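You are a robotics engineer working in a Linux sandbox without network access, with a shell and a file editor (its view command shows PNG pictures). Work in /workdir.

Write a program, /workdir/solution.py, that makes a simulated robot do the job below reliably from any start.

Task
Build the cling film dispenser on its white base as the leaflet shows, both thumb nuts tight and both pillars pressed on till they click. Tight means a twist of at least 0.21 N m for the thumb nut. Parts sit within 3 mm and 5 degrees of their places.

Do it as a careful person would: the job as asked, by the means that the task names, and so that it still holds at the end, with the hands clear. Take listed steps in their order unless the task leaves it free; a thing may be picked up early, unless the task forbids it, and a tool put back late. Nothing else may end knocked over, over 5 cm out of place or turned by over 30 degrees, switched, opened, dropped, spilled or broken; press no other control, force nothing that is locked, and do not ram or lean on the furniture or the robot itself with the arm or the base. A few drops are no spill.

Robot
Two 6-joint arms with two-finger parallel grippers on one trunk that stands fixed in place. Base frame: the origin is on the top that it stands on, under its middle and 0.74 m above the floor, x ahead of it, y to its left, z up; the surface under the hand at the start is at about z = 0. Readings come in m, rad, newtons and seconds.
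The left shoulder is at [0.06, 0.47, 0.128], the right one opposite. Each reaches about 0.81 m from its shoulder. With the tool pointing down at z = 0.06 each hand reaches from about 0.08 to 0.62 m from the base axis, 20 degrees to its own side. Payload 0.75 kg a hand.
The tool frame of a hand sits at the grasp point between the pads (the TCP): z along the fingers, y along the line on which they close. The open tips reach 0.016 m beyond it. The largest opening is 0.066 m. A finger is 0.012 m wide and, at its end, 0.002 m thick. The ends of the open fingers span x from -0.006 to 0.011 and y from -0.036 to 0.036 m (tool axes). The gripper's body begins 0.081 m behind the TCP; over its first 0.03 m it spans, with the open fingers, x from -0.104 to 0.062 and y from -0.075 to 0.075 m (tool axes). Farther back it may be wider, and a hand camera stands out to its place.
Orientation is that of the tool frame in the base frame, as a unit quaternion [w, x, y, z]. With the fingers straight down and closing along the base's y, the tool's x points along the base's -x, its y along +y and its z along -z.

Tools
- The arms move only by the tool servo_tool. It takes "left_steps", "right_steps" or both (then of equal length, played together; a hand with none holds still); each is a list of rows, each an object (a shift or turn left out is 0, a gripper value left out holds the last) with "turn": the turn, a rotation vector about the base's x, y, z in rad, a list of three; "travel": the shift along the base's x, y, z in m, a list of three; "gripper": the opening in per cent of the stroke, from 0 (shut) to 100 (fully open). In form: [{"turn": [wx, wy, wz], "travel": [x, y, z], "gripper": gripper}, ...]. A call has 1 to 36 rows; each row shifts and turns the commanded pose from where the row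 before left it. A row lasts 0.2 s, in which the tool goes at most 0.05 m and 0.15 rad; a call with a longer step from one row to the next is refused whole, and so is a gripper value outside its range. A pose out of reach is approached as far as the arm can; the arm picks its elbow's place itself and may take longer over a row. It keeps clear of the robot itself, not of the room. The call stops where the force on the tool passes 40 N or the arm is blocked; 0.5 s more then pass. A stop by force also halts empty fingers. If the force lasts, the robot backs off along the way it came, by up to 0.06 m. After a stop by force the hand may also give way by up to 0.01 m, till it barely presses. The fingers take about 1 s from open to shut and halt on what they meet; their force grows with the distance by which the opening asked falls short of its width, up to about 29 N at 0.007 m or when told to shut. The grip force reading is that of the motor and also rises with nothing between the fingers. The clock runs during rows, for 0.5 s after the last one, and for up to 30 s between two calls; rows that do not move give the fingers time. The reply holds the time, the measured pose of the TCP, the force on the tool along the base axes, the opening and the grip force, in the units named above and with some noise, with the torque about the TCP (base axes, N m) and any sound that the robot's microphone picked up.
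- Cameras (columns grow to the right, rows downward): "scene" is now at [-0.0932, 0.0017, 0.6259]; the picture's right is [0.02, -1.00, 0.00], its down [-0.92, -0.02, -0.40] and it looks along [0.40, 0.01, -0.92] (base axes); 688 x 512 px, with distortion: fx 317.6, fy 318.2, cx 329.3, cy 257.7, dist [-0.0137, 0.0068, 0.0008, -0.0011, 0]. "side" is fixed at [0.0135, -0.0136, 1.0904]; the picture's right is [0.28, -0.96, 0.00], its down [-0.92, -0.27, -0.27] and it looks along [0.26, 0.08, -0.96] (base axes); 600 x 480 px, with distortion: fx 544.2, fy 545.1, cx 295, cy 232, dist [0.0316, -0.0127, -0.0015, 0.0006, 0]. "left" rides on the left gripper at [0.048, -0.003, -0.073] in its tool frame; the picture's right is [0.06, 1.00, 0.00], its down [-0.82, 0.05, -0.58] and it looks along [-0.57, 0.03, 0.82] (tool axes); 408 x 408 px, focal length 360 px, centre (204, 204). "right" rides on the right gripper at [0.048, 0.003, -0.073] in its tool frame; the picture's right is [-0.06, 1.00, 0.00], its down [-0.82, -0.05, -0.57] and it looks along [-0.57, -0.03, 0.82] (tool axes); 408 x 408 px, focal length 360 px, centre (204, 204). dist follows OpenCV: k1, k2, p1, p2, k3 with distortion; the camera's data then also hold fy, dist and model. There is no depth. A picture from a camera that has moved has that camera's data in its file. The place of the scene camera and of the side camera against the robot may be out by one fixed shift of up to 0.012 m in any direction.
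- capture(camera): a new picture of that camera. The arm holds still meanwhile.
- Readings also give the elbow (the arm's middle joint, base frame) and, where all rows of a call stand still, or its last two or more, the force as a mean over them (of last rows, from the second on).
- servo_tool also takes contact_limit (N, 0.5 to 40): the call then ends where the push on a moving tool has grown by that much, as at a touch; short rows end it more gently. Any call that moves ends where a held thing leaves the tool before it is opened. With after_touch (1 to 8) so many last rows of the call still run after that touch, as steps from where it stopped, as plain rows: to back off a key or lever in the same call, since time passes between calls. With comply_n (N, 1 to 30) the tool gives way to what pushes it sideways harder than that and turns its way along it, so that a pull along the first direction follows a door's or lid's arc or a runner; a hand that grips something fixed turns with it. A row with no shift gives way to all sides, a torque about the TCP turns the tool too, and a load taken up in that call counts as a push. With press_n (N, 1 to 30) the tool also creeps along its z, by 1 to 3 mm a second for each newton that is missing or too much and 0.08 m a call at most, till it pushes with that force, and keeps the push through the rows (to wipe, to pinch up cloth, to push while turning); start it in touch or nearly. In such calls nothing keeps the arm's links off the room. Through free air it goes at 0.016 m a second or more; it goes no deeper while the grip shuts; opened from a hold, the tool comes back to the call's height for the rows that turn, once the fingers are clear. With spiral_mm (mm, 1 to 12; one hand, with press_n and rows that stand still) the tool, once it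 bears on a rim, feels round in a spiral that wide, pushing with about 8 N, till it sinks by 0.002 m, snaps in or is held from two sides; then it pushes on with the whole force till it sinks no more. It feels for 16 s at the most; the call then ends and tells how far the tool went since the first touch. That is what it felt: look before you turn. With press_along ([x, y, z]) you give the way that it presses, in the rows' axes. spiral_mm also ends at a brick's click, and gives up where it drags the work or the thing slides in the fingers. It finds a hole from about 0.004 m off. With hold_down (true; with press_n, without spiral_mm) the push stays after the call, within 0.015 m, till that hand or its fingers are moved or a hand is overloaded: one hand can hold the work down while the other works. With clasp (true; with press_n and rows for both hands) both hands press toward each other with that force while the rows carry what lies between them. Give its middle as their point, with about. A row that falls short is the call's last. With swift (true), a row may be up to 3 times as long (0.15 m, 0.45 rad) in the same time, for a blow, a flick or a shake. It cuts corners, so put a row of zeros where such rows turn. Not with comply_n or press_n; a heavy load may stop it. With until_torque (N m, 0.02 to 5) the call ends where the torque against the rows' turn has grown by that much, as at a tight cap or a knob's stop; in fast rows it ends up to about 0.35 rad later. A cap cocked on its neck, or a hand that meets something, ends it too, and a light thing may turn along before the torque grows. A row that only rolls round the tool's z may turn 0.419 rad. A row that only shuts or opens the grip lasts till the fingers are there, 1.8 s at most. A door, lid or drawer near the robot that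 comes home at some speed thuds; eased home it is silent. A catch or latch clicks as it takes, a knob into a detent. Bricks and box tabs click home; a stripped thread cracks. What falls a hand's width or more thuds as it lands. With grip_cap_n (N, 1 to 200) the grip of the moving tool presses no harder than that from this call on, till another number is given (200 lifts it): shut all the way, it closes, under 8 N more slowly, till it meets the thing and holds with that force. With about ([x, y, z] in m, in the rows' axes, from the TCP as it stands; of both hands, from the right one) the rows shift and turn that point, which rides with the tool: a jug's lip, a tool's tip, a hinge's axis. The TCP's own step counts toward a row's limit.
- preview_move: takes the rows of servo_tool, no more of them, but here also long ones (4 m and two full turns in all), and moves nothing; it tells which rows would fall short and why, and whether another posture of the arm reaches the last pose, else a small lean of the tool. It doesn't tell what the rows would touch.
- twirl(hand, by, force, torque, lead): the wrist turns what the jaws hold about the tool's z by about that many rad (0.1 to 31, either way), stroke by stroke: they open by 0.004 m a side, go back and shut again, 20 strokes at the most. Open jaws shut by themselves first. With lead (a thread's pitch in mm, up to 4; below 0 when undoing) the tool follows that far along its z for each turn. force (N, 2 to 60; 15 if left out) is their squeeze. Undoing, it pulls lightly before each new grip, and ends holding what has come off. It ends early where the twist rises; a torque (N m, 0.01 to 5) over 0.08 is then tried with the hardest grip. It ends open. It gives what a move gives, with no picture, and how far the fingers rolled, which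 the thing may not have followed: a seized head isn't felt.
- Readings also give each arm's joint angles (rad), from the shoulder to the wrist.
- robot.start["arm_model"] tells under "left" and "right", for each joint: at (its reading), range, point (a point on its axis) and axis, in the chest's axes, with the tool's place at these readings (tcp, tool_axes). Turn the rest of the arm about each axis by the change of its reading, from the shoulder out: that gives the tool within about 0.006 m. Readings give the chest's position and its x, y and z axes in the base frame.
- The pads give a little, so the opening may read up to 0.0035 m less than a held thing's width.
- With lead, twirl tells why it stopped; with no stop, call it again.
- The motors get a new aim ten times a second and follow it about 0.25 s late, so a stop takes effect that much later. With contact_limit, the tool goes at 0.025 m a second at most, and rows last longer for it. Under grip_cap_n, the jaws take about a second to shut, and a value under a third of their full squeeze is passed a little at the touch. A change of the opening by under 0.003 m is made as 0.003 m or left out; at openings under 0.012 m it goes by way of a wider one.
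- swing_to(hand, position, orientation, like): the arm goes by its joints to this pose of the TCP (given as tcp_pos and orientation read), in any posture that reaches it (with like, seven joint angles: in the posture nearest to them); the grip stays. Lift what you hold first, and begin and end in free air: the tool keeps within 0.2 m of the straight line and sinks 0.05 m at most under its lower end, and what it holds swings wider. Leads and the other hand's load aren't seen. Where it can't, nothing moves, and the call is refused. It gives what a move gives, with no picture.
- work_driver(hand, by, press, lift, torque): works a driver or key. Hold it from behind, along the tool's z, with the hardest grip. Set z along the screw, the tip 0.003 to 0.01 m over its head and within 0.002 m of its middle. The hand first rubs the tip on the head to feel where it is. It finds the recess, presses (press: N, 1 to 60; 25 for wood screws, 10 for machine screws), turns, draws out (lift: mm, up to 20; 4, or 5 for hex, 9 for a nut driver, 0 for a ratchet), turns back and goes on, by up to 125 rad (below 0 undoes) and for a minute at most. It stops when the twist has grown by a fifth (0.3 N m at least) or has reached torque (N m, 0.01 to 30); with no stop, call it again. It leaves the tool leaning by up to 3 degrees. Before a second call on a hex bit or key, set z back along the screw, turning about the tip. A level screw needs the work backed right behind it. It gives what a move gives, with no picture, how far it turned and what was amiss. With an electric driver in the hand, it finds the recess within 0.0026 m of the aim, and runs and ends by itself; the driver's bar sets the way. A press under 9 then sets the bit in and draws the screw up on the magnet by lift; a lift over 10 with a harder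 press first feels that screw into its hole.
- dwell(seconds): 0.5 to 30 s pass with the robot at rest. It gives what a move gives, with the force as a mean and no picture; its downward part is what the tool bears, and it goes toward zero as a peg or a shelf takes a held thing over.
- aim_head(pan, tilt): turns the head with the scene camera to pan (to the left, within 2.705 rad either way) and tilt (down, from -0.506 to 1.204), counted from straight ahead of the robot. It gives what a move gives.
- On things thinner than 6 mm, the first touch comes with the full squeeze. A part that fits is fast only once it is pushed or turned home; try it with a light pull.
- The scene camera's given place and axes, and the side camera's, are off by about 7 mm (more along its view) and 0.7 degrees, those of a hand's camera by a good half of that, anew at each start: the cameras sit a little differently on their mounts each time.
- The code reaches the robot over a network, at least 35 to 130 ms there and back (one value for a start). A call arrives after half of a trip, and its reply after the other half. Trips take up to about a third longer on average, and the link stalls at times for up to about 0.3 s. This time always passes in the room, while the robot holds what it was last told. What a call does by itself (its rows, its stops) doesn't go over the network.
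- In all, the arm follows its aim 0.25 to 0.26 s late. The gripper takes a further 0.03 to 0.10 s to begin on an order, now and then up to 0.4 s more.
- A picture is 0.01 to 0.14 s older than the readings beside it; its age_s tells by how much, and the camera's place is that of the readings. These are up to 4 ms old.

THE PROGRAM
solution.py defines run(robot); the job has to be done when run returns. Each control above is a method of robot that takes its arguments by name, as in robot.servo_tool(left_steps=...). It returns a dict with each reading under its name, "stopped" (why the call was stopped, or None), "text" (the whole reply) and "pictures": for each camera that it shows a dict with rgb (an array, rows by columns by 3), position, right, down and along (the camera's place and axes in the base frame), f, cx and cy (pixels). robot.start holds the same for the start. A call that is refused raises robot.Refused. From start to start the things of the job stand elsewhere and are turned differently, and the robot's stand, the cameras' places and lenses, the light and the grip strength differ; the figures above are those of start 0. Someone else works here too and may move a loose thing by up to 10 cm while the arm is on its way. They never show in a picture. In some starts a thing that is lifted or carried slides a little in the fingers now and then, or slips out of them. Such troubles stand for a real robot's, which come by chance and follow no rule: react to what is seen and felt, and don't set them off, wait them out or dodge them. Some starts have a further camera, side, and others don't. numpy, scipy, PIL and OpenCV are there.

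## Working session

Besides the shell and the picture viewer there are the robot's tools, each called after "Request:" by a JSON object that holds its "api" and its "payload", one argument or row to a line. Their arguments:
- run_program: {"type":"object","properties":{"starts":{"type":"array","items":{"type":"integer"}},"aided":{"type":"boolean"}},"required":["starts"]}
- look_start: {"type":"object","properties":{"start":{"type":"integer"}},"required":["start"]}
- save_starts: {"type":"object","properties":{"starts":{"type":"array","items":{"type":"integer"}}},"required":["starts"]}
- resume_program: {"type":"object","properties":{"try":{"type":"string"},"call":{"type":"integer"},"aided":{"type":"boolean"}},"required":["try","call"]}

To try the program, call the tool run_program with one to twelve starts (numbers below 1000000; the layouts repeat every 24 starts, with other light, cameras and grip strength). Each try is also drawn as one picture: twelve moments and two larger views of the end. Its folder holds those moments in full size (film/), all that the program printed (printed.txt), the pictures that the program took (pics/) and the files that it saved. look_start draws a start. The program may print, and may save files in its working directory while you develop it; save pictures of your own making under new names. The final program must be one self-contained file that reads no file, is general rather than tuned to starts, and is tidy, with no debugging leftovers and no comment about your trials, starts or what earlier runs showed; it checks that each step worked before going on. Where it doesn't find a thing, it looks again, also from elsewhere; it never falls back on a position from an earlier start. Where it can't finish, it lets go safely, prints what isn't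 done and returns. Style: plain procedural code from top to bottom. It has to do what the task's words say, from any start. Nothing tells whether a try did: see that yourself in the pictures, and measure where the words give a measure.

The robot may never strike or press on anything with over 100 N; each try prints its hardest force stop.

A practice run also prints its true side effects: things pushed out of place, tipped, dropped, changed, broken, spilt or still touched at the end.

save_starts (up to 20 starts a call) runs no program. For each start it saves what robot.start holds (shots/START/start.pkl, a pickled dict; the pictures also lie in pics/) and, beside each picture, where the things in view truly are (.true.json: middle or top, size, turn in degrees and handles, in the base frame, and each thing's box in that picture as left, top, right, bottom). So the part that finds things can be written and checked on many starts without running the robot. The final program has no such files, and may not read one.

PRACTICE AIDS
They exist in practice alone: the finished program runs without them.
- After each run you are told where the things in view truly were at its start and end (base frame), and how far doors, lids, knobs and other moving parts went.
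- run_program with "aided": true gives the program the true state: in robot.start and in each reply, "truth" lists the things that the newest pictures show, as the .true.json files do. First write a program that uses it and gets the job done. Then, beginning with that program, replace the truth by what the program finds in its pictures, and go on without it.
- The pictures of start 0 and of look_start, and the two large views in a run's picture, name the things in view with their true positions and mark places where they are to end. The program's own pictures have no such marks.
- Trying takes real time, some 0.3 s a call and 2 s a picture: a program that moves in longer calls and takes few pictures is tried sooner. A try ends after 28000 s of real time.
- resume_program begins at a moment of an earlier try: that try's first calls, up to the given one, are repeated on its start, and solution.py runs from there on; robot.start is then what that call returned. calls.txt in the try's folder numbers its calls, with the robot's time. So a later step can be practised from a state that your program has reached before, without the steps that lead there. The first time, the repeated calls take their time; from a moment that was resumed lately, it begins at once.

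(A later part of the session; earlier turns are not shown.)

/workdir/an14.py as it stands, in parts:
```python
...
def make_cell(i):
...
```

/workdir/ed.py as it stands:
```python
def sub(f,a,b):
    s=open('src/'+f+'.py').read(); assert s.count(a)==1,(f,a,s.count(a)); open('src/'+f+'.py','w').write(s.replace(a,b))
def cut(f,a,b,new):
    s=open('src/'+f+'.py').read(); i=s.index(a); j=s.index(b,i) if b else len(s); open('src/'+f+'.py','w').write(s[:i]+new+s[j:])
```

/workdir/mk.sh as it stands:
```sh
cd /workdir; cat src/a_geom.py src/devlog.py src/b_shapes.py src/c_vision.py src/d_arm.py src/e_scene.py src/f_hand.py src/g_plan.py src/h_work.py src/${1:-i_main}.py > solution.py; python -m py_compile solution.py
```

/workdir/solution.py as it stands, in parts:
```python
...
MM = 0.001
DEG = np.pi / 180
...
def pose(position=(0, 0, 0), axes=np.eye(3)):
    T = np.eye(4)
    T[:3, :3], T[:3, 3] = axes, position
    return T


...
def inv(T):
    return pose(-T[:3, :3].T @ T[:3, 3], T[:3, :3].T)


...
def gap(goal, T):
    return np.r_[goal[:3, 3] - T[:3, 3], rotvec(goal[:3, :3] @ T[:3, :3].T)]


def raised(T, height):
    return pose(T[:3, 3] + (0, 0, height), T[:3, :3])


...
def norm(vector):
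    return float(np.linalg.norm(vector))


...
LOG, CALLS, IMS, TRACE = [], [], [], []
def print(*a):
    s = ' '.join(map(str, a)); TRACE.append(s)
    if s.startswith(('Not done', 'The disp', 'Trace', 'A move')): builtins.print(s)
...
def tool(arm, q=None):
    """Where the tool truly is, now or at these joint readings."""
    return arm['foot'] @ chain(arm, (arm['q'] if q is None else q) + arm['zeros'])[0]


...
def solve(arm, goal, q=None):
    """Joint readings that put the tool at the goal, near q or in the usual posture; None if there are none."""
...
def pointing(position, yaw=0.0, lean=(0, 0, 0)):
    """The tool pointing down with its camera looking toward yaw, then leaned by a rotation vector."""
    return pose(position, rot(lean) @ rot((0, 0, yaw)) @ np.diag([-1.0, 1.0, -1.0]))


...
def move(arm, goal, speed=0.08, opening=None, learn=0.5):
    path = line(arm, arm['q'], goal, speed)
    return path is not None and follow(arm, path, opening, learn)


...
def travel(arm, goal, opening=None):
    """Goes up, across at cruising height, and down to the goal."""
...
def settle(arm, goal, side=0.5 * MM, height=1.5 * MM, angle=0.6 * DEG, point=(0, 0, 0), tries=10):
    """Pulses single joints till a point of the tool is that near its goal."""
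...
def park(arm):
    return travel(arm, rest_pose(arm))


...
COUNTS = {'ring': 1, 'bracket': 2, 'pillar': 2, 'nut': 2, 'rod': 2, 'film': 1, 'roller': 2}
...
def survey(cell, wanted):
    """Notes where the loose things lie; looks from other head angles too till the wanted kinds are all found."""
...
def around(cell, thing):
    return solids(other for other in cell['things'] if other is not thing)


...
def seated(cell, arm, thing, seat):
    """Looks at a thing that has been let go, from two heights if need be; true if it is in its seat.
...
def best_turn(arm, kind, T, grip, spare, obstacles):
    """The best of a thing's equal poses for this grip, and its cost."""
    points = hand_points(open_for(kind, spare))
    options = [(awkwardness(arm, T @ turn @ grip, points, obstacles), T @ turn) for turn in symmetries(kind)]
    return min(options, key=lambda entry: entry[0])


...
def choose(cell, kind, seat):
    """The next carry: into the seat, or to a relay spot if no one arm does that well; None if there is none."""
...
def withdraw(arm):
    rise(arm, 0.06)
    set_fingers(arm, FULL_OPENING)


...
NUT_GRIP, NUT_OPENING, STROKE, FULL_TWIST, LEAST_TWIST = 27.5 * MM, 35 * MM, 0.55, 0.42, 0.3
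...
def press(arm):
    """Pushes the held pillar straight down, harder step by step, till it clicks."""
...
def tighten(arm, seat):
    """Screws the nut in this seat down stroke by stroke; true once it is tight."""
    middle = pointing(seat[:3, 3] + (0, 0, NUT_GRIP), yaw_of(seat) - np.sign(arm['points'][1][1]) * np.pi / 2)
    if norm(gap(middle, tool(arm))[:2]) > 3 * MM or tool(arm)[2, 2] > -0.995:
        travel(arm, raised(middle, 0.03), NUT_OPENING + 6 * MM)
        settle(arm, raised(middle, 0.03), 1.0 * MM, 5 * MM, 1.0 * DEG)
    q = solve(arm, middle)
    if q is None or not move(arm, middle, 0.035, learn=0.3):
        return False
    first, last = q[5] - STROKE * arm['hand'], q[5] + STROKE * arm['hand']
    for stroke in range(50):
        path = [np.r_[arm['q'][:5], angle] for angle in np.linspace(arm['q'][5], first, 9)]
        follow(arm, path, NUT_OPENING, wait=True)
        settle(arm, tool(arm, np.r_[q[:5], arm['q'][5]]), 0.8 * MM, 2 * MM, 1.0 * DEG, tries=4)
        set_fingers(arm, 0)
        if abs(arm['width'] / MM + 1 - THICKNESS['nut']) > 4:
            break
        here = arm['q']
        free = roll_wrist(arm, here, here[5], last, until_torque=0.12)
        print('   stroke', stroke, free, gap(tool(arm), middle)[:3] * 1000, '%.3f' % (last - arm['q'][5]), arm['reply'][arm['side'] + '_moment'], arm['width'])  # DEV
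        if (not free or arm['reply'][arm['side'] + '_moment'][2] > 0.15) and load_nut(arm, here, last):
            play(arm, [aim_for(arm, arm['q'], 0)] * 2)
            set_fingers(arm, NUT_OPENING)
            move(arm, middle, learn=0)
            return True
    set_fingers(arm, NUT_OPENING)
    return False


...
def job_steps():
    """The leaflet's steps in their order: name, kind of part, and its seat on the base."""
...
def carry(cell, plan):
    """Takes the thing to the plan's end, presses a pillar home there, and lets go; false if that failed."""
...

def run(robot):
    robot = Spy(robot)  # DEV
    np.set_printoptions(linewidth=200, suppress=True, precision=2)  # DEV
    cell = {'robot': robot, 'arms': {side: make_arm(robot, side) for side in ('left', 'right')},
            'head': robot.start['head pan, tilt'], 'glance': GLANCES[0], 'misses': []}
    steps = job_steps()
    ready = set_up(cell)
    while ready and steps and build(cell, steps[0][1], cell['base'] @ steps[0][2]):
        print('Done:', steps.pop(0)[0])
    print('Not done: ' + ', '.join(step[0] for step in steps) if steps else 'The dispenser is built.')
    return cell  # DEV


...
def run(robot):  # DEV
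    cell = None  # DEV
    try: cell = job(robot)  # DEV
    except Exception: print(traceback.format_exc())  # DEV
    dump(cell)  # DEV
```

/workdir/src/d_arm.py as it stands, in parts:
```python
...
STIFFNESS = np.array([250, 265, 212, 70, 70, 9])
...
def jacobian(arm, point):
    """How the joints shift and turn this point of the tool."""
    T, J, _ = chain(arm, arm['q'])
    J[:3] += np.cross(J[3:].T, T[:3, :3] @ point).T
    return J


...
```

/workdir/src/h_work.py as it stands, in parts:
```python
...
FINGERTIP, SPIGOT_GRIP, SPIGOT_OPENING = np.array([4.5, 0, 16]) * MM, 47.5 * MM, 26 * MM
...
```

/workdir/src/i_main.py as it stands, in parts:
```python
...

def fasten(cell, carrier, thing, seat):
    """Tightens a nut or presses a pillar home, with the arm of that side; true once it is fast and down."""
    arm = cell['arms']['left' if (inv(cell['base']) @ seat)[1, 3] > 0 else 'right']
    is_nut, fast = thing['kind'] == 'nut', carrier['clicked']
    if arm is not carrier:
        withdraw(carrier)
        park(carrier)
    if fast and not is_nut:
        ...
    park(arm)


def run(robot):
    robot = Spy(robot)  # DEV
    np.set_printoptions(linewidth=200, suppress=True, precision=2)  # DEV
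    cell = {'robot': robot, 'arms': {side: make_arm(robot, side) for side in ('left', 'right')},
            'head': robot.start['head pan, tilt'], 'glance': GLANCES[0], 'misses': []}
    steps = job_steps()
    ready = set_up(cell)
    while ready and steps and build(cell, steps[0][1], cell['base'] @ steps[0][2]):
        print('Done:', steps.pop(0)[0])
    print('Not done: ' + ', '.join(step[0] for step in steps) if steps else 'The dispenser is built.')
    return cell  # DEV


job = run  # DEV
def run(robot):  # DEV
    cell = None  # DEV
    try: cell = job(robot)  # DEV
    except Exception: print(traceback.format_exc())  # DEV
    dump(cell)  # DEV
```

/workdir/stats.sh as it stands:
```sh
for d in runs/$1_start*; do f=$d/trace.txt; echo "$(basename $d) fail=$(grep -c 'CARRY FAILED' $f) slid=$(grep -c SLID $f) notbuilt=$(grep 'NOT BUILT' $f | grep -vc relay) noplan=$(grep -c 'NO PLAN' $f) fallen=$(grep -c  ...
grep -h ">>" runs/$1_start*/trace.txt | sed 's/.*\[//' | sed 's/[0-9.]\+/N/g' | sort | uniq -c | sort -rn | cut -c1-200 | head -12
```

```bash
cd /workdir && python - <<'E'
from ed import *
cut('i_main','def fasten(','def run(','''def fasten(cell, carrier, thing, seat):
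    """Tightens a nut or presses a pillar home, with the arm of that side; true once it is fast and down."""
    arm, is_nut = cell['arms']['left' if (inv(cell['base']) @ seat)[1, 3] > 0 else 'right'], thing['kind'] == 'nut'
    if arm is not carrier:
        park(carrier)
    for _ in range(3):
        fast = tighten(arm, seat) if is_nut else press(cell, arm, thing, seat)
        withdraw(arm)
        down = seated(cell, arm, thing, seat)
        thing['threaded'] = is_nut and (fast or (thing['seen'] and thing['T'][2, 3] < seat[2, 3] + 5 * MM))
        if (fast and down) or not thing['threaded']:
            break
    park(arm)
    return fast and down


def build(cell, kind, seat):
    """Gets one part into its seat, fastens it and checks it; tries again where that fails."""
    for _ in range(8):
        survey(cell, [kind])
        plan = choose(cell, kind, seat)
        if plan is None:
            print('NO PLAN')  # DEV
            cell['misses'] = []
            continue
        arm, thing = plan['arm'], plan['thing']
        done = carry(cell, plan) and not plan['relay']
        withdraw(arm)
        if done and (kind == 'nut' or (kind == 'pillar' and not arm['clicked'])):
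            done = fasten(cell, arm, thing, seat)
        else:
            done = done and seated(cell, arm, thing, plan['end'])
            park(arm)
        if done:
            thing.update(T=seat, seen=True, built=True)
            return True
        print('NOT BUILT', 'relay' * plan['relay'], len(CALLS))  # DEV
        if thing.get('threaded'):
            break
    return False


''')
cut('h_work',"    if norm(gap(middle, tool(arm))[:2])","    first, last =","""    q = solve(arm, middle)
    if q is None or not travel(arm, raised(middle, 0.03), NUT_OPENING + 6 * MM):
        return False
    settle(arm, raised(middle, 0.025), 1.0 * MM, 5 * MM, 1.0 * DEG, tries=4)
    if not move(arm, middle, 0.035, learn=0.3):
        return False
""")
E
bash mk.sh; grep -n "heard" solution.py | head; cat > an31.py <<'E'
from an14 import *
for i in (0,9,17,12):
    cell=make_cell(i); B=cell['base']; cell['things']=[t for t in cell['things'] if t['kind'] not in COUNTS]
    for name,kind,seat in job_steps()[:6]:
        t={'kind':kind,'T':B@seat}
        if kind=='pillar':
            arm=cell['arms'][name.split()[0]]; grip = pointing((0, 0, SPIGOT_GRIP)) @ pose(-FINGERTIP)
            c,T=best_turn(arm,'pillar',B@seat,grip,3,around(cell,t)); q=solve(arm,T@grip); arm['q']=q
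            print(i,name,'%.1f'%c,q,-jacobian(arm,FINGERTIP)[2]/STIFFNESS*30e3)
        cell['things'].append(t)
E
python an31.py
```

```text
510:    arm['clicked'] |= any(line.startswith('heard') and ('snap' in line or 'click' in line) for line in reply['text'].splitlines())
0 left pillar 0.0 [ 1.03  0.16  1.91  0.    1.08 -0.02] [-0.   41.37 36.76  0.02 -1.96  0.  ]
0 right pillar 0.3 [ 1.2   0.68  1.06 -0.    1.4  -0.1 ] [-0.   59.58 41.21  0.21 -1.95  0.  ]
9 left pillar 0.0 [1.09 0.25 1.77 0.   1.12 0.05] [-0.   45.1  37.58 -0.08 -1.99 -0.  ]
9 right pillar 0.0 [1.18 0.53 1.32 0.   1.29 0.13] [-0.   55.07 40.13 -0.24 -1.93 -0.  ]
17 left pillar 0.0 [ 1.19  0.52  1.34 -0.    1.28 -0.13] [-0.   54.72 40.04  0.21 -1.97 -0.  ]
17 right pillar 0.0 [1.11 0.25 1.77 0.   1.12 0.07] [-0.   44.97 37.55 -0.14 -1.99 -0.  ]
12 left pillar 0.0 [ 1.15  0.4   1.54 -0.    1.21  0.09] [-0.   50.68 38.99 -0.15 -1.97 -0.  ]
12 right pillar 0.0 [1.14 0.37 1.59 0.   1.18 0.09] [-0.   49.41 38.65 -0.18 -1.96  0.  ]
```

Request:
{"api": "run_program", "payload": {
  "starts": [2,19,4,12,9,14],
  "aided": true
}}

```text
start 2: the program ran to its end; ended at 1592 s after 729 calls; force stops 0; side effects: none; picture: runs/016_start2/film.png
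truly, at the start (base frame, m): side bracket middle [0.367, -0.219, 0.039], turned 84.0 degrees; side bracket middle [0.45, -0.358, 0.039], turned -116.0 degrees; cup ring middle [0.263, -0.381, 0.018], turned -74.0 degrees; roller middle [0.377, 0.391, 0.026], turned -107.0 degrees; guide rod middle [0.325, 0.407, 0.026], turned -107.0 degrees; roller middle [0.437, 0.374, 0.026], turned -107.0 degrees; guide rod middle [0.489, 0.358, 0.026], turned -107.0 degrees; narrow film roll middle [0.559, 0.337, 0.037], turned -107.0 degrees; thumb nut middle [0.084, -0.125, 0.01], turned -76.0 degrees; pillar middle [0.154, -0.154, 0.029], turned -122.0 degrees; thumb nut middle [0.181, -0.21, 0.01], turned -82.0 degrees; pillar middle [0.244, -0.234, 0.029], turned -107.0 degrees; roller rack middle [0.447, 0.37, 0.016], turned -107.0 degrees; leaflet middle [0.571, -0.043, 0.133], turned -92.0 degrees; ring stand middle [0.263, -0.381, 0.007], turned -74.0 degrees
truly, at the end (base frame, m): side bracket middle [0.366, 0.173, 0.049], turned 90.0 degrees; side bracket middle [0.367, -0.072, 0.049], turned -90.0 degrees; cup ring middle [0.242, 0.05, 0.059], turned -90.0 degrees; roller middle [0.388, 0.051, 0.077], turned 90.0 degrees; guide rod middle [0.314, 0.051, 0.077], turned 90.0 degrees; roller middle [0.345, 0.05, 0.077], turned 90.0 degrees; guide rod middle [0.419, 0.05, 0.077], turned 90.0 degrees; narrow film roll middle [0.366, 0.05, 0.113], turned 90.0 degrees; thumb nut middle [0.366, 0.188, 0.026], turned -86.0 degrees; pillar middle [0.242, -0.018, 0.039], turned -135.0 degrees; thumb nut middle [0.366, -0.088, 0.026], turned -85.0 degrees; pillar middle [0.242, 0.118, 0.039], turned -73.0 degrees; ring stand middle [0.263, -0.381, 0.007], turned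 -74.0 degrees; roller rack middle [0.447, 0.37, 0.016], turned -106.0 degrees
The dispenser is built.

start 19: the program ran to its end; ended at 1558 s after 737 calls; force stops 0; side effects: none; picture: runs/016_start19/film.png
truly, at the start (base frame, m): side bracket middle [0.362, -0.196, 0.039], turned 87.0 degrees; side bracket middle [0.45, -0.347, 0.039], turned -88.0 degrees; cup ring middle [0.293, -0.407, 0.018], turned -94.0 degrees; roller middle [0.309, 0.405, 0.026], turned -87.0 degrees; guide rod middle [0.254, 0.402, 0.026], turned -87.0 degrees; roller middle [0.371, 0.409, 0.026], turned -87.0 degrees; guide rod middle [0.426, 0.412, 0.026], turned -87.0 degrees; narrow film roll middle [0.498, 0.415, 0.037], turned -87.0 degrees; thumb nut middle [0.253, -0.228, 0.01], turned -114.0 degrees; pillar middle [0.139, -0.165, 0.029], turned -52.0 degrees; thumb nut middle [0.082, -0.217, 0.01], turned -102.0 degrees; pillar middle [0.26, -0.17, 0.029], turned -90.0 degrees; roller rack middle [0.382, 0.409, 0.016], turned -87.0 degrees; leaflet middle [0.568, 0.019, 0.133], turned -88.0 degrees
truly, at the end (base frame, m): side bracket middle [0.366, 0.173, 0.049], turned 90.0 degrees; side bracket middle [0.365, -0.073, 0.049], turned -90.0 degrees; cup ring middle [0.242, 0.05, 0.059], turned -90.0 degrees; roller middle [0.387, 0.048, 0.077], turned -90.0 degrees; guide rod middle [0.313, 0.05, 0.077], turned -90.0 degrees; roller middle [0.344, 0.048, 0.077], turned -90.0 degrees; guide rod middle [0.418, 0.05, 0.077], turned -90.0 degrees; narrow film roll middle [0.365, 0.049, 0.113], turned -90.0 degrees; thumb nut middle [0.366, 0.188, 0.026], turned -105.0 degrees; pillar middle [0.242, -0.018, 0.039], turned -54.0 degrees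; thumb nut middle [0.366, -0.088, 0.026], turned -120.0 degrees; pillar middle [0.242, 0.118, 0.039], turned -71.0 degrees; ring stand middle [0.293, -0.407, 0.007], turned -94.0 degrees; roller rack middle [0.383, 0.409, 0.016], turned -87.0 degrees
The dispenser is built.

start 4: the program ran to its end; ended at 1564 s after 753 calls; force stops 15, the hardest at 62 N; side effects: none; picture: runs/016_start4/film.png
truly, at the start (base frame, m): side bracket middle [0.364, -0.228, 0.039], turned 96.0 degrees; side bracket middle [0.462, -0.338, 0.039], turned -107.0 degrees; cup ring middle [0.303, -0.388, 0.018], turned -88.0 degrees; roller middle [0.252, 0.415, 0.026], turned -105.0 degrees; guide rod middle [0.198, 0.429, 0.026], turned -105.0 degrees; roller middle [0.311, 0.399, 0.026], turned -105.0 degrees; guide rod middle [0.365, 0.385, 0.026], turned -105.0 degrees; narrow film roll middle [0.435, 0.367, 0.037], turned -105.0 degrees; thumb nut middle [0.093, -0.066, 0.01], turned -120.0 degrees; pillar middle [0.295, -0.15, 0.029], turned -75.0 degrees; thumb nut middle [0.092, -0.206, 0.01], turned -111.0 degrees; pillar middle [0.243, -0.218, 0.029], turned -87.0 degrees; leaflet middle [0.574, 0.006, 0.133], turned -88.0 degrees; roller rack middle [0.322, 0.396, 0.016], turned -105.0 degrees; ring stand middle [0.303, -0.388, 0.007], turned -88.0 degrees
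truly, at the end (base frame, m): side bracket middle [0.367, 0.173, 0.049], turned 91.0 degrees; side bracket middle [0.366, -0.072, 0.049], turned -90.0 degrees; cup ring middle [0.242, 0.049, 0.059], turned -90.0 degrees; roller middle [0.388, 0.051, 0.077], turned -90.0 degrees; guide rod middle [0.192, 0.433, 0.026], turned -105.0 degrees; roller middle [0.346, 0.051, 0.077], turned -90.0 degrees; guide rod middle [0.42, 0.049, 0.077], turned -90.0 degrees; narrow film roll middle [0.428, 0.369, 0.037], turned -105.0 degrees; thumb nut middle [0.366, 0.188, 0.026], turned -116.0 degrees; pillar middle [0.242, -0.018, 0.039], turned -60.0 degrees; thumb nut middle [0.366, -0.088, 0.026], turned 167.0 degrees; pillar middle [0.242, 0.118, 0.039], turned -70.0 degrees; roller rack middle [0.315, 0.399, 0.016], turned -105.0 degrees; ring stand middle [0.303, -0.388, 0.007], turned -88.0 degrees
Not done: near rod, film roll

start 12: the program ran to its end; ended at 1548 s after 713 calls; force stops 0; side effects: none; picture: runs/016_start12/film.png
truly, at the start (base frame, m): side bracket middle [0.377, -0.276, 0.039], turned 91.0 degrees; side bracket middle [0.441, -0.392, 0.039], turned -64.0 degrees; cup ring middle [0.244, -0.447, 0.018], turned -123.0 degrees; roller middle [0.244, 0.3, 0.026], turned -73.0 degrees; guide rod middle [0.192, 0.284, 0.026], turned -73.0 degrees; roller middle [0.303, 0.319, 0.026], turned -73.0 degrees; guide rod middle [0.356, 0.335, 0.026], turned -73.0 degrees; narrow film roll middle [0.425, 0.357, 0.037], turned -73.0 degrees; thumb nut middle [0.268, -0.265, 0.01], turned -119.0 degrees; pillar middle [0.245, -0.2, 0.029], turned -120.0 degrees; thumb nut middle [0.209, -0.265, 0.01], turned -92.0 degrees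; pillar middle [0.156, -0.176, 0.029], turned -72.0 degrees; roller rack middle [0.314, 0.322, 0.016], turned -73.0 degrees; leaflet middle [0.573, -0.072, 0.133], turned -94.0 degrees; ring stand middle [0.244, -0.447, 0.007], turned -123.0 degrees
truly, at the end (base frame, m): side bracket middle [0.366, 0.122, 0.049], turned 90.0 degrees; side bracket middle [0.367, -0.123, 0.049], turned -90.0 degrees; cup ring middle [0.242, 0.001, 0.059], turned 90.0 degrees; roller middle [0.388, -0.001, 0.077], turned -90.0 degrees; guide rod middle [0.314, 0.0, 0.077], turned -90.0 degrees; roller middle [0.346, -0.001, 0.077], turned -90.0 degrees; guide rod middle [0.42, 0.0, 0.077], turned -90.0 degrees; narrow film roll middle [0.367, -0.001, 0.113], turned -90.0 degrees; thumb nut middle [0.366, -0.138, 0.026], turned -157.0 degrees; pillar middle [0.242, -0.068, 0.039], turned -105.0 degrees; thumb nut middle [0.366, 0.138, 0.026], turned -86.0 degrees; pillar middle [0.242, 0.068, 0.039], turned -71.0 degrees; ring stand middle [0.244, -0.447, 0.007], turned -123.0 degrees; roller rack middle [0.314, 0.322, 0.016], turned -73.0 degrees
The dispenser is built.

start 9: the program ran to its end; ended at 1525 s after 754 calls; force stops 0; side effects: none; picture: runs/016_start9/film.png
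truly, at the start (base frame, m): side bracket middle [0.365, -0.204, 0.039], turned 95.0 degrees; side bracket middle [0.498, -0.299, 0.039], turned -86.0 degrees; cup ring middle [0.24, -0.374, 0.018], turned -87.0 degrees; roller middle [0.291, 0.373, 0.026], turned -69.0 degrees; guide rod middle [0.24, 0.353, 0.026], turned -69.0 degrees; roller middle [0.349, 0.395, 0.026], turned -69.0 degrees; guide rod middle [0.4, 0.415, 0.026], turned -69.0 degrees; narrow film roll middle [0.468, 0.441, 0.037], turned -69.0 degrees; thumb nut middle [0.115, -0.126, 0.01], turned -61.0 degrees; pillar middle [0.134, -0.044, 0.029], turned -69.0 degrees; thumb nut middle [0.175, -0.214, 0.01], turned -74.0 degrees; pillar middle [0.248, -0.173, 0.029], turned -109.0 degrees; leaflet middle [0.56, -0.024, 0.133], turned -90.0 degrees; roller rack middle [0.359, 0.399, 0.016], turned -69.0 degrees; ring stand middle [0.24, -0.374, 0.007], turned -87.0 degrees
truly, at the end (base frame, m): side bracket middle [0.366, 0.173, 0.049], turned 90.0 degrees; side bracket middle [0.366, -0.073, 0.049], turned -90.0 degrees; cup ring middle [0.242, 0.051, 0.059], turned -90.0 degrees; roller middle [0.387, 0.049, 0.077], turned -90.0 degrees; guide rod middle [0.313, 0.049, 0.077], turned -90.0 degrees; roller middle [0.345, 0.05, 0.077], turned -90.0 degrees; guide rod middle [0.419, 0.05, 0.077], turned -90.0 degrees; narrow film roll middle [0.366, 0.05, 0.113], turned -90.0 degrees; thumb nut middle [0.366, 0.188, 0.026], turned -130.0 degrees; pillar middle [0.242, 0.118, 0.039], turned -42.0 degrees; thumb nut middle [0.366, -0.088, 0.026], turned -61.0 degrees; pillar middle [0.242, -0.018, 0.039], turned -108.0 degrees; roller rack middle [0.36, 0.399, 0.016], turned -69.0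 degrees; ring stand middle [0.24, -0.374, 0.007], turned -87.0 degrees
The dispenser is built.

start 14: the program ran to its end; ended at 1538 s after 768 calls; force stops 0; side effects: none; picture: runs/016_start14/film.png
truly, at the start (base frame, m): side bracket middle [0.361, -0.24, 0.039], turned 87.0 degrees; side bracket middle [0.507, -0.343, 0.039], turned -94.0 degrees; cup ring middle [0.301, -0.397, 0.018], turned -123.0 degrees; roller middle [0.37, 0.378, 0.026], turned -104.0 degrees; guide rod middle [0.317, 0.391, 0.026], turned -104.0 degrees; roller middle [0.43, 0.362, 0.026], turned -104.0 degrees; guide rod middle [0.483, 0.349, 0.026], turned -104.0 degrees; narrow film roll middle [0.554, 0.331, 0.037], turned -104.0 degrees; thumb nut middle [0.11, -0.147, 0.01], turned -67.0 degrees; pillar middle [0.305, -0.146, 0.029], turned -77.0 degrees; thumb nut middle [0.199, -0.22, 0.01], turned -125.0 degrees; pillar middle [0.345, -0.155, 0.029], turned -90.0 degrees; leaflet middle [0.572, -0.008, 0.133], turned -91.0 degrees; roller rack middle [0.441, 0.36, 0.016], turned -104.0 degrees; ring stand middle [0.301, -0.397, 0.007], turned -123.0 degrees
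truly, at the end (base frame, m): side bracket middle [0.366, 0.173, 0.049], turned 90.0 degrees; side bracket middle [0.367, -0.073, 0.049], turned -90.0 degrees; cup ring middle [0.241, 0.05, 0.059], turned -90.0 degrees; roller middle [0.345, 0.051, 0.077], turned -90.0 degrees; guide rod middle [0.314, 0.05, 0.077], turned -90.0 degrees; roller middle [0.388, 0.048, 0.077], turned -90.0 degrees; guide rod middle [0.419, 0.049, 0.077], turned -90.0 degrees; narrow film roll middle [0.367, 0.049, 0.113], turned 90.0 degrees; thumb nut middle [0.366, 0.188, 0.026], turned -101.0 degrees; pillar middle [0.242, 0.118, 0.039], turned -21.0 degrees; thumb nut middle [0.366, -0.088, 0.026], turned -111.0 degrees; pillar middle [0.242, -0.018, 0.039], turned -65.0 degrees; ring stand middle [0.301, -0.397, 0.007], turned -123.0 degrees; roller rack middle [0.44, 0.36, 0.016], turned -104.0 degrees
The dispenser is built.
```

```bash
cd /workdir && ls && wc -l src/*.py && bash stats.sh 016 | head -80
```

```text
G.pkl
G2.pkl
__pycache__
an1.py
an10.py
an11.py
an12.py
an13.py
an14.py
an15.py
an16.py
an17.py
an18.py
an19.py
an2.py
an20.py
an21.py
an22.py
an23.py
an24.py
an25.py
an26.py
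an27.py
an28.py
an29.py
an3.py
an30.py
an31.py
an4.py
an5.py
an6.py
an7.py
an8.py
an9.py
cams5.pkl
ed.py
fingerviews.pkl
init5.pkl
mk.sh
nutviews.pkl
pics
pillarviews.pkl
pnp9.pkl
runs
shots
show.py
solution.py
src
src_v1
src_v2
src_v3
src_v4
start0
stats.sh
tools.py
v
   97 src/a_geom.py
   74 src/b_shapes.py
  222 src/c_vision.py
  248 src/d_arm.py
   31 src/dev.py
   21 src/devlog.py
  105 src/e_scene.py
   65 src/exp.py
  205 src/f_hand.py
  137 src/g_plan.py
  221 src/h_work.py
  116 src/i_main.py
   33 src/kin.py
   35 src/models_dev.py
 1610 total
016_start12 fail=0 slid=0 notbuilt=0 noplan=0 fallen=0 stop=0 bottoms=15 blind=0 descents=15 carries=14 
016_start14 fail=0 slid=0 notbuilt=0 noplan=0 fallen=0 stop=0 bottoms=13 blind=0 descents=13 carries=13 
016_start19 fail=0 slid=1 notbuilt=0 noplan=0 fallen=0 stop=0 bottoms=14 blind=0 descents=14 carries=14 
016_start2 fail=0 slid=1 notbuilt=0 noplan=0 fallen=0 stop=0 bottoms=13 blind=0 descents=13 carries=13 
016_start4 fail=7 slid=0 notbuilt=7 noplan=1 fallen=0 stop=15 bottoms=11 blind=0 descents=11 carries=18 [rod CARRY FAILED   671] [rod CARRY FAILED   697] [rod CARRY FAILED   723] [rod CARRY FAILED   728] [rod CARRY FAILED   733] [rod CARRY FAILED   746] [rod CARRY FAILED   751] 
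016_start9 fail=0 slid=0 notbuilt=0 noplan=0 fallen=0 stop=0 bottoms=14 blind=0 descents=14 carries=13 
     40 'stops so far: N, the hardest at N N']
     15 "left hand out of reach, approached as far as the arm can: row N (row N: the arm would meet the robot's body; short by N m and N rad)", 'stops so far: N, the hardest at N N']
     12 'heard: snap']
     12 "left hand out of reach, approached as far as the arm can: row N (row N: the arm would meet the robot's body; short by N m and N rad)", 'stops so far: N, the hardest at N N', 'stopped in row N
      6 'stopped in row N (right hand): the torque grew by the amount asked; the commanded pose is now the measured one']
      6 'stopped in row N (left hand): the torque grew by the amount asked; the commanded pose is now the measured one']
      3 'stops so far: N, the hardest at N N', 'stopped in row N (left hand): the force on the tool passed its limit at N N (the readings are from after the stop); the commanded pose is now the measur
      2 "left hand out of reach, approached as far as the arm can: row N (row N: the arm would meet the robot's body; short by N m and N rad)"]
```

```bash
cd /workdir && grep -n "STOPPED\|>>" runs/016_start4/trace.txt | head -60; wc -l runs/016_start4/trace.txt; cat runs/016_start4/printed.txt
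```

```text
118:   >> 269 servo_tool ['stopped in row 6 (left hand): the torque grew by the amount asked; the commanded pose is now the measured one']
119:STOPPED stopped in row 6 (left hand): the torque grew by the amount asked; the commanded pose is now the measured one
180:   >> 447 servo_tool ['stopped in row 4 (right hand): the torque grew by the amount asked; the commanded pose is now the measured one']
181:STOPPED stopped in row 4 (right hand): the torque grew by the amount asked; the commanded pose is now the measured one
222:   >> 509 servo_tool ['heard: snap']
247:   >> 545 servo_tool ['heard: snap']
335:   >> 661 servo_tool ["left hand out of reach, approached as far as the arm can: row 15 (row 15: the arm would meet the robot's body; short by 0.005 m and 0.0 rad)"]
337:   >> 663 servo_tool ["left hand out of reach, approached as far as the arm can: row 1 (row 1: the arm would meet the robot's body; short by 0.004 m and 0.017 rad)"]
338:   >> 670 servo_tool ['stops so far: 1, the hardest at 48 N', 'stopped in row 3 (left hand): the force on the tool passed its limit at 48 N (the readings are from after the stop); the commanded pose is now the measured one']
339:STOPPED stopped in row 3 (left hand): the force on the tool passed its limit at 48 N (the readings are from after the stop); the commanded pose is now the measured one
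341:   >> 671 servo_tool ['stops so far: 2, the hardest at 52 N', 'stopped in row 2 (left hand): the force on the tool passed its limit at 52 N (the readings are from after the stop); the commanded pose is now the measured one']
342:STOPPED stopped in row 2 (left hand): the force on the tool passed its limit at 52 N (the readings are from after the stop); the commanded pose is now the measured one
343:   >> 672 servo_tool ['stops so far: 2, the hardest at 52 N']
344:   >> 673 servo_tool ['stops so far: 2, the hardest at 52 N']
348:   >> 675 servo_tool ['stops so far: 2, the hardest at 52 N']
350:   >> 677 servo_tool ["left hand out of reach, approached as far as the arm can: row 15 (row 15: the arm would meet the robot's body; short by 0.011 m and 0.0 rad)", 'stops so far: 2, the hardest at 52 N']
352:   >> 679 servo_tool ["left hand out of reach, approached as far as the arm can: row 1 (row 1: the arm would meet the robot's body; short by 0.005 m and 0.035 rad)", 'stops so far: 2, the hardest at 52 N']
353:   >> 680 servo_tool ['stops so far: 2, the hardest at 52 N']
354:   >> 681 servo_tool ['stops so far: 2, the hardest at 52 N']
355:   >> 682 servo_tool ['stops so far: 2, the hardest at 52 N']
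356:   >> 683 servo_tool ['stops so far: 2, the hardest at 52 N']
357:   >> 684 servo_tool ['stops so far: 2, the hardest at 52 N']
358:   >> 685 servo_tool ['stops so far: 2, the hardest at 52 N']
359:   >> 686 servo_tool ['stops so far: 2, the hardest at 52 N']
360:   >> 687 servo_tool ['stops so far: 2, the hardest at 52 N']
361:   >> 688 servo_tool ['stops so far: 2, the hardest at 52 N']
362:   >> 689 servo_tool ['stops so far: 2, the hardest at 52 N']
363:   >> 690 servo_tool ['stops so far: 2, the hardest at 52 N']
364:   >> 691 servo_tool ['stops so far: 2, the hardest at 52 N']
365:   >> 692 servo_tool ['stops so far: 2, the hardest at 52 N']
366:   >> 693 servo_tool ['stops so far: 2, the hardest at 52 N']
367:   >> 694 servo_tool ['stops so far: 2, the hardest at 52 N']
368:   >> 695 servo_tool ['stops so far: 2, the hardest at 52 N']
369:   >> 696 servo_tool ['stops so far: 2, the hardest at 52 N']
371:   >> 697 servo_tool ['stops so far: 2, the hardest at 52 N']
372:   >> 698 servo_tool ['stops so far: 2, the hardest at 52 N']
373:   >> 699 servo_tool ['stops so far: 2, the hardest at 52 N']
377:   >> 701 servo_tool ['stops so far: 2, the hardest at 52 N']
379:   >> 703 servo_tool ["left hand out of reach, approached as far as the arm can: row 16 (row 16: the arm would meet the robot's body; short by 0.007 m and 0.0 rad)", 'stops so far: 2, the hardest at 52 N']
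381:   >> 705 servo_tool ["left hand out of reach, approached as far as the arm can: row 1 (row 1: the arm would meet the robot's body; short by 0.004 m and 0.017 rad)", 'stops so far: 2, the hardest at 52 N']
382:   >> 706 servo_tool ['stops so far: 2, the hardest at 52 N']
383:   >> 707 servo_tool ['stops so far: 2, the hardest at 52 N']
384:   >> 708 servo_tool ['stops so far: 2, the hardest at 52 N']
385:   >> 709 servo_tool ['stops so far: 2, the hardest at 52 N']
386:   >> 710 servo_tool ['stops so far: 2, the hardest at 52 N']
387:   >> 711 servo_tool ['stops so far: 2, the hardest at 52 N']
388:   >> 712 servo_tool ['stops so far: 2, the hardest at 52 N']
389:   >> 713 servo_tool ["left hand out of reach, approached as far as the arm can: row 1 (row 1: the arm would meet the robot's body; short by 0.005 m and 0.017 rad)", 'stops so far: 2, the hardest at 52 N']
390:   >> 714 servo_tool ["left hand out of reach, approached as far as the arm can: row 1 (row 1: the arm would meet the robot's body; short by 0.009 m and 0.035 rad)", 'stops so far: 2, the hardest at 52 N']
391:   >> 715 servo_tool ["left hand out of reach, approached as far as the arm can: row 1 (row 1: the arm would meet the robot's body; short by 0.011 m and 0.035 rad)", 'stops so far: 2, the hardest at 52 N']
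392:   >> 716 servo_tool ["left hand out of reach, approached as far as the arm can: row 1 (row 1: the arm would meet the robot's body; short by 0.01 m and 0.035 rad)", 'stops so far: 2, the hardest at 52 N']
393:   >> 717 servo_tool ["left hand out of reach, approached as far as the arm can: row 1 (row 1: the arm would meet the robot's body; short by 0.011 m and 0.035 rad)", 'stops so far: 2, the hardest at 52 N']
394:   >> 718 servo_tool ["left hand out of reach, approached as far as the arm can: row 1 (row 1: the arm would meet the robot's body; short by 0.01 m and 0.035 rad)", 'stops so far: 2, the hardest at 52 N']
395:   >> 719 servo_tool ["left hand out of reach, approached as far as the arm can: row 1 (row 1: the arm would meet the robot's body; short by 0.01 m and 0.035 rad)", 'stops so far: 2, the hardest at 52 N']
396:   >> 720 servo_tool ["left hand out of reach, approached as far as the arm can: row 1 (row 1: the arm would meet the robot's body; short by 0.01 m and 0.035 rad)", 'stops so far: 2, the hardest at 52 N']
397:   >> 721 servo_tool ["left hand out of reach, approached as far as the arm can: row 1 (row 1: the arm would meet the robot's body; short by 0.011 m and 0.035 rad)", 'stops so far: 2, the hardest at 52 N']
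398:   >> 722 servo_tool ["left hand out of reach, approached as far as the arm can: row 1 (row 1: the arm would meet the robot's body; short by 0.011 m and 0.035 rad)", 'stops so far: 2, the hardest at 52 N']
400:   >> 723 servo_tool ["left hand out of reach, approached as far as the arm can: row 3 (row 3: the arm would meet the robot's body; short by 0.007 m and 0.0 rad)", 'stops so far: 2, the hardest at 52 N']
401:   >> 724 servo_tool ['stops so far: 2, the hardest at 52 N']
402:   >> 725 servo_tool ['stops so far: 3, the hardest at 52 N', 'stopped in row 3 (left hand): the force on the tool passed its limit at 43 N (the readings are from after the stop); the commanded pose is now the measured one']
455 runs/016_start4/trace.txt
Not done: near rod, film roll
```

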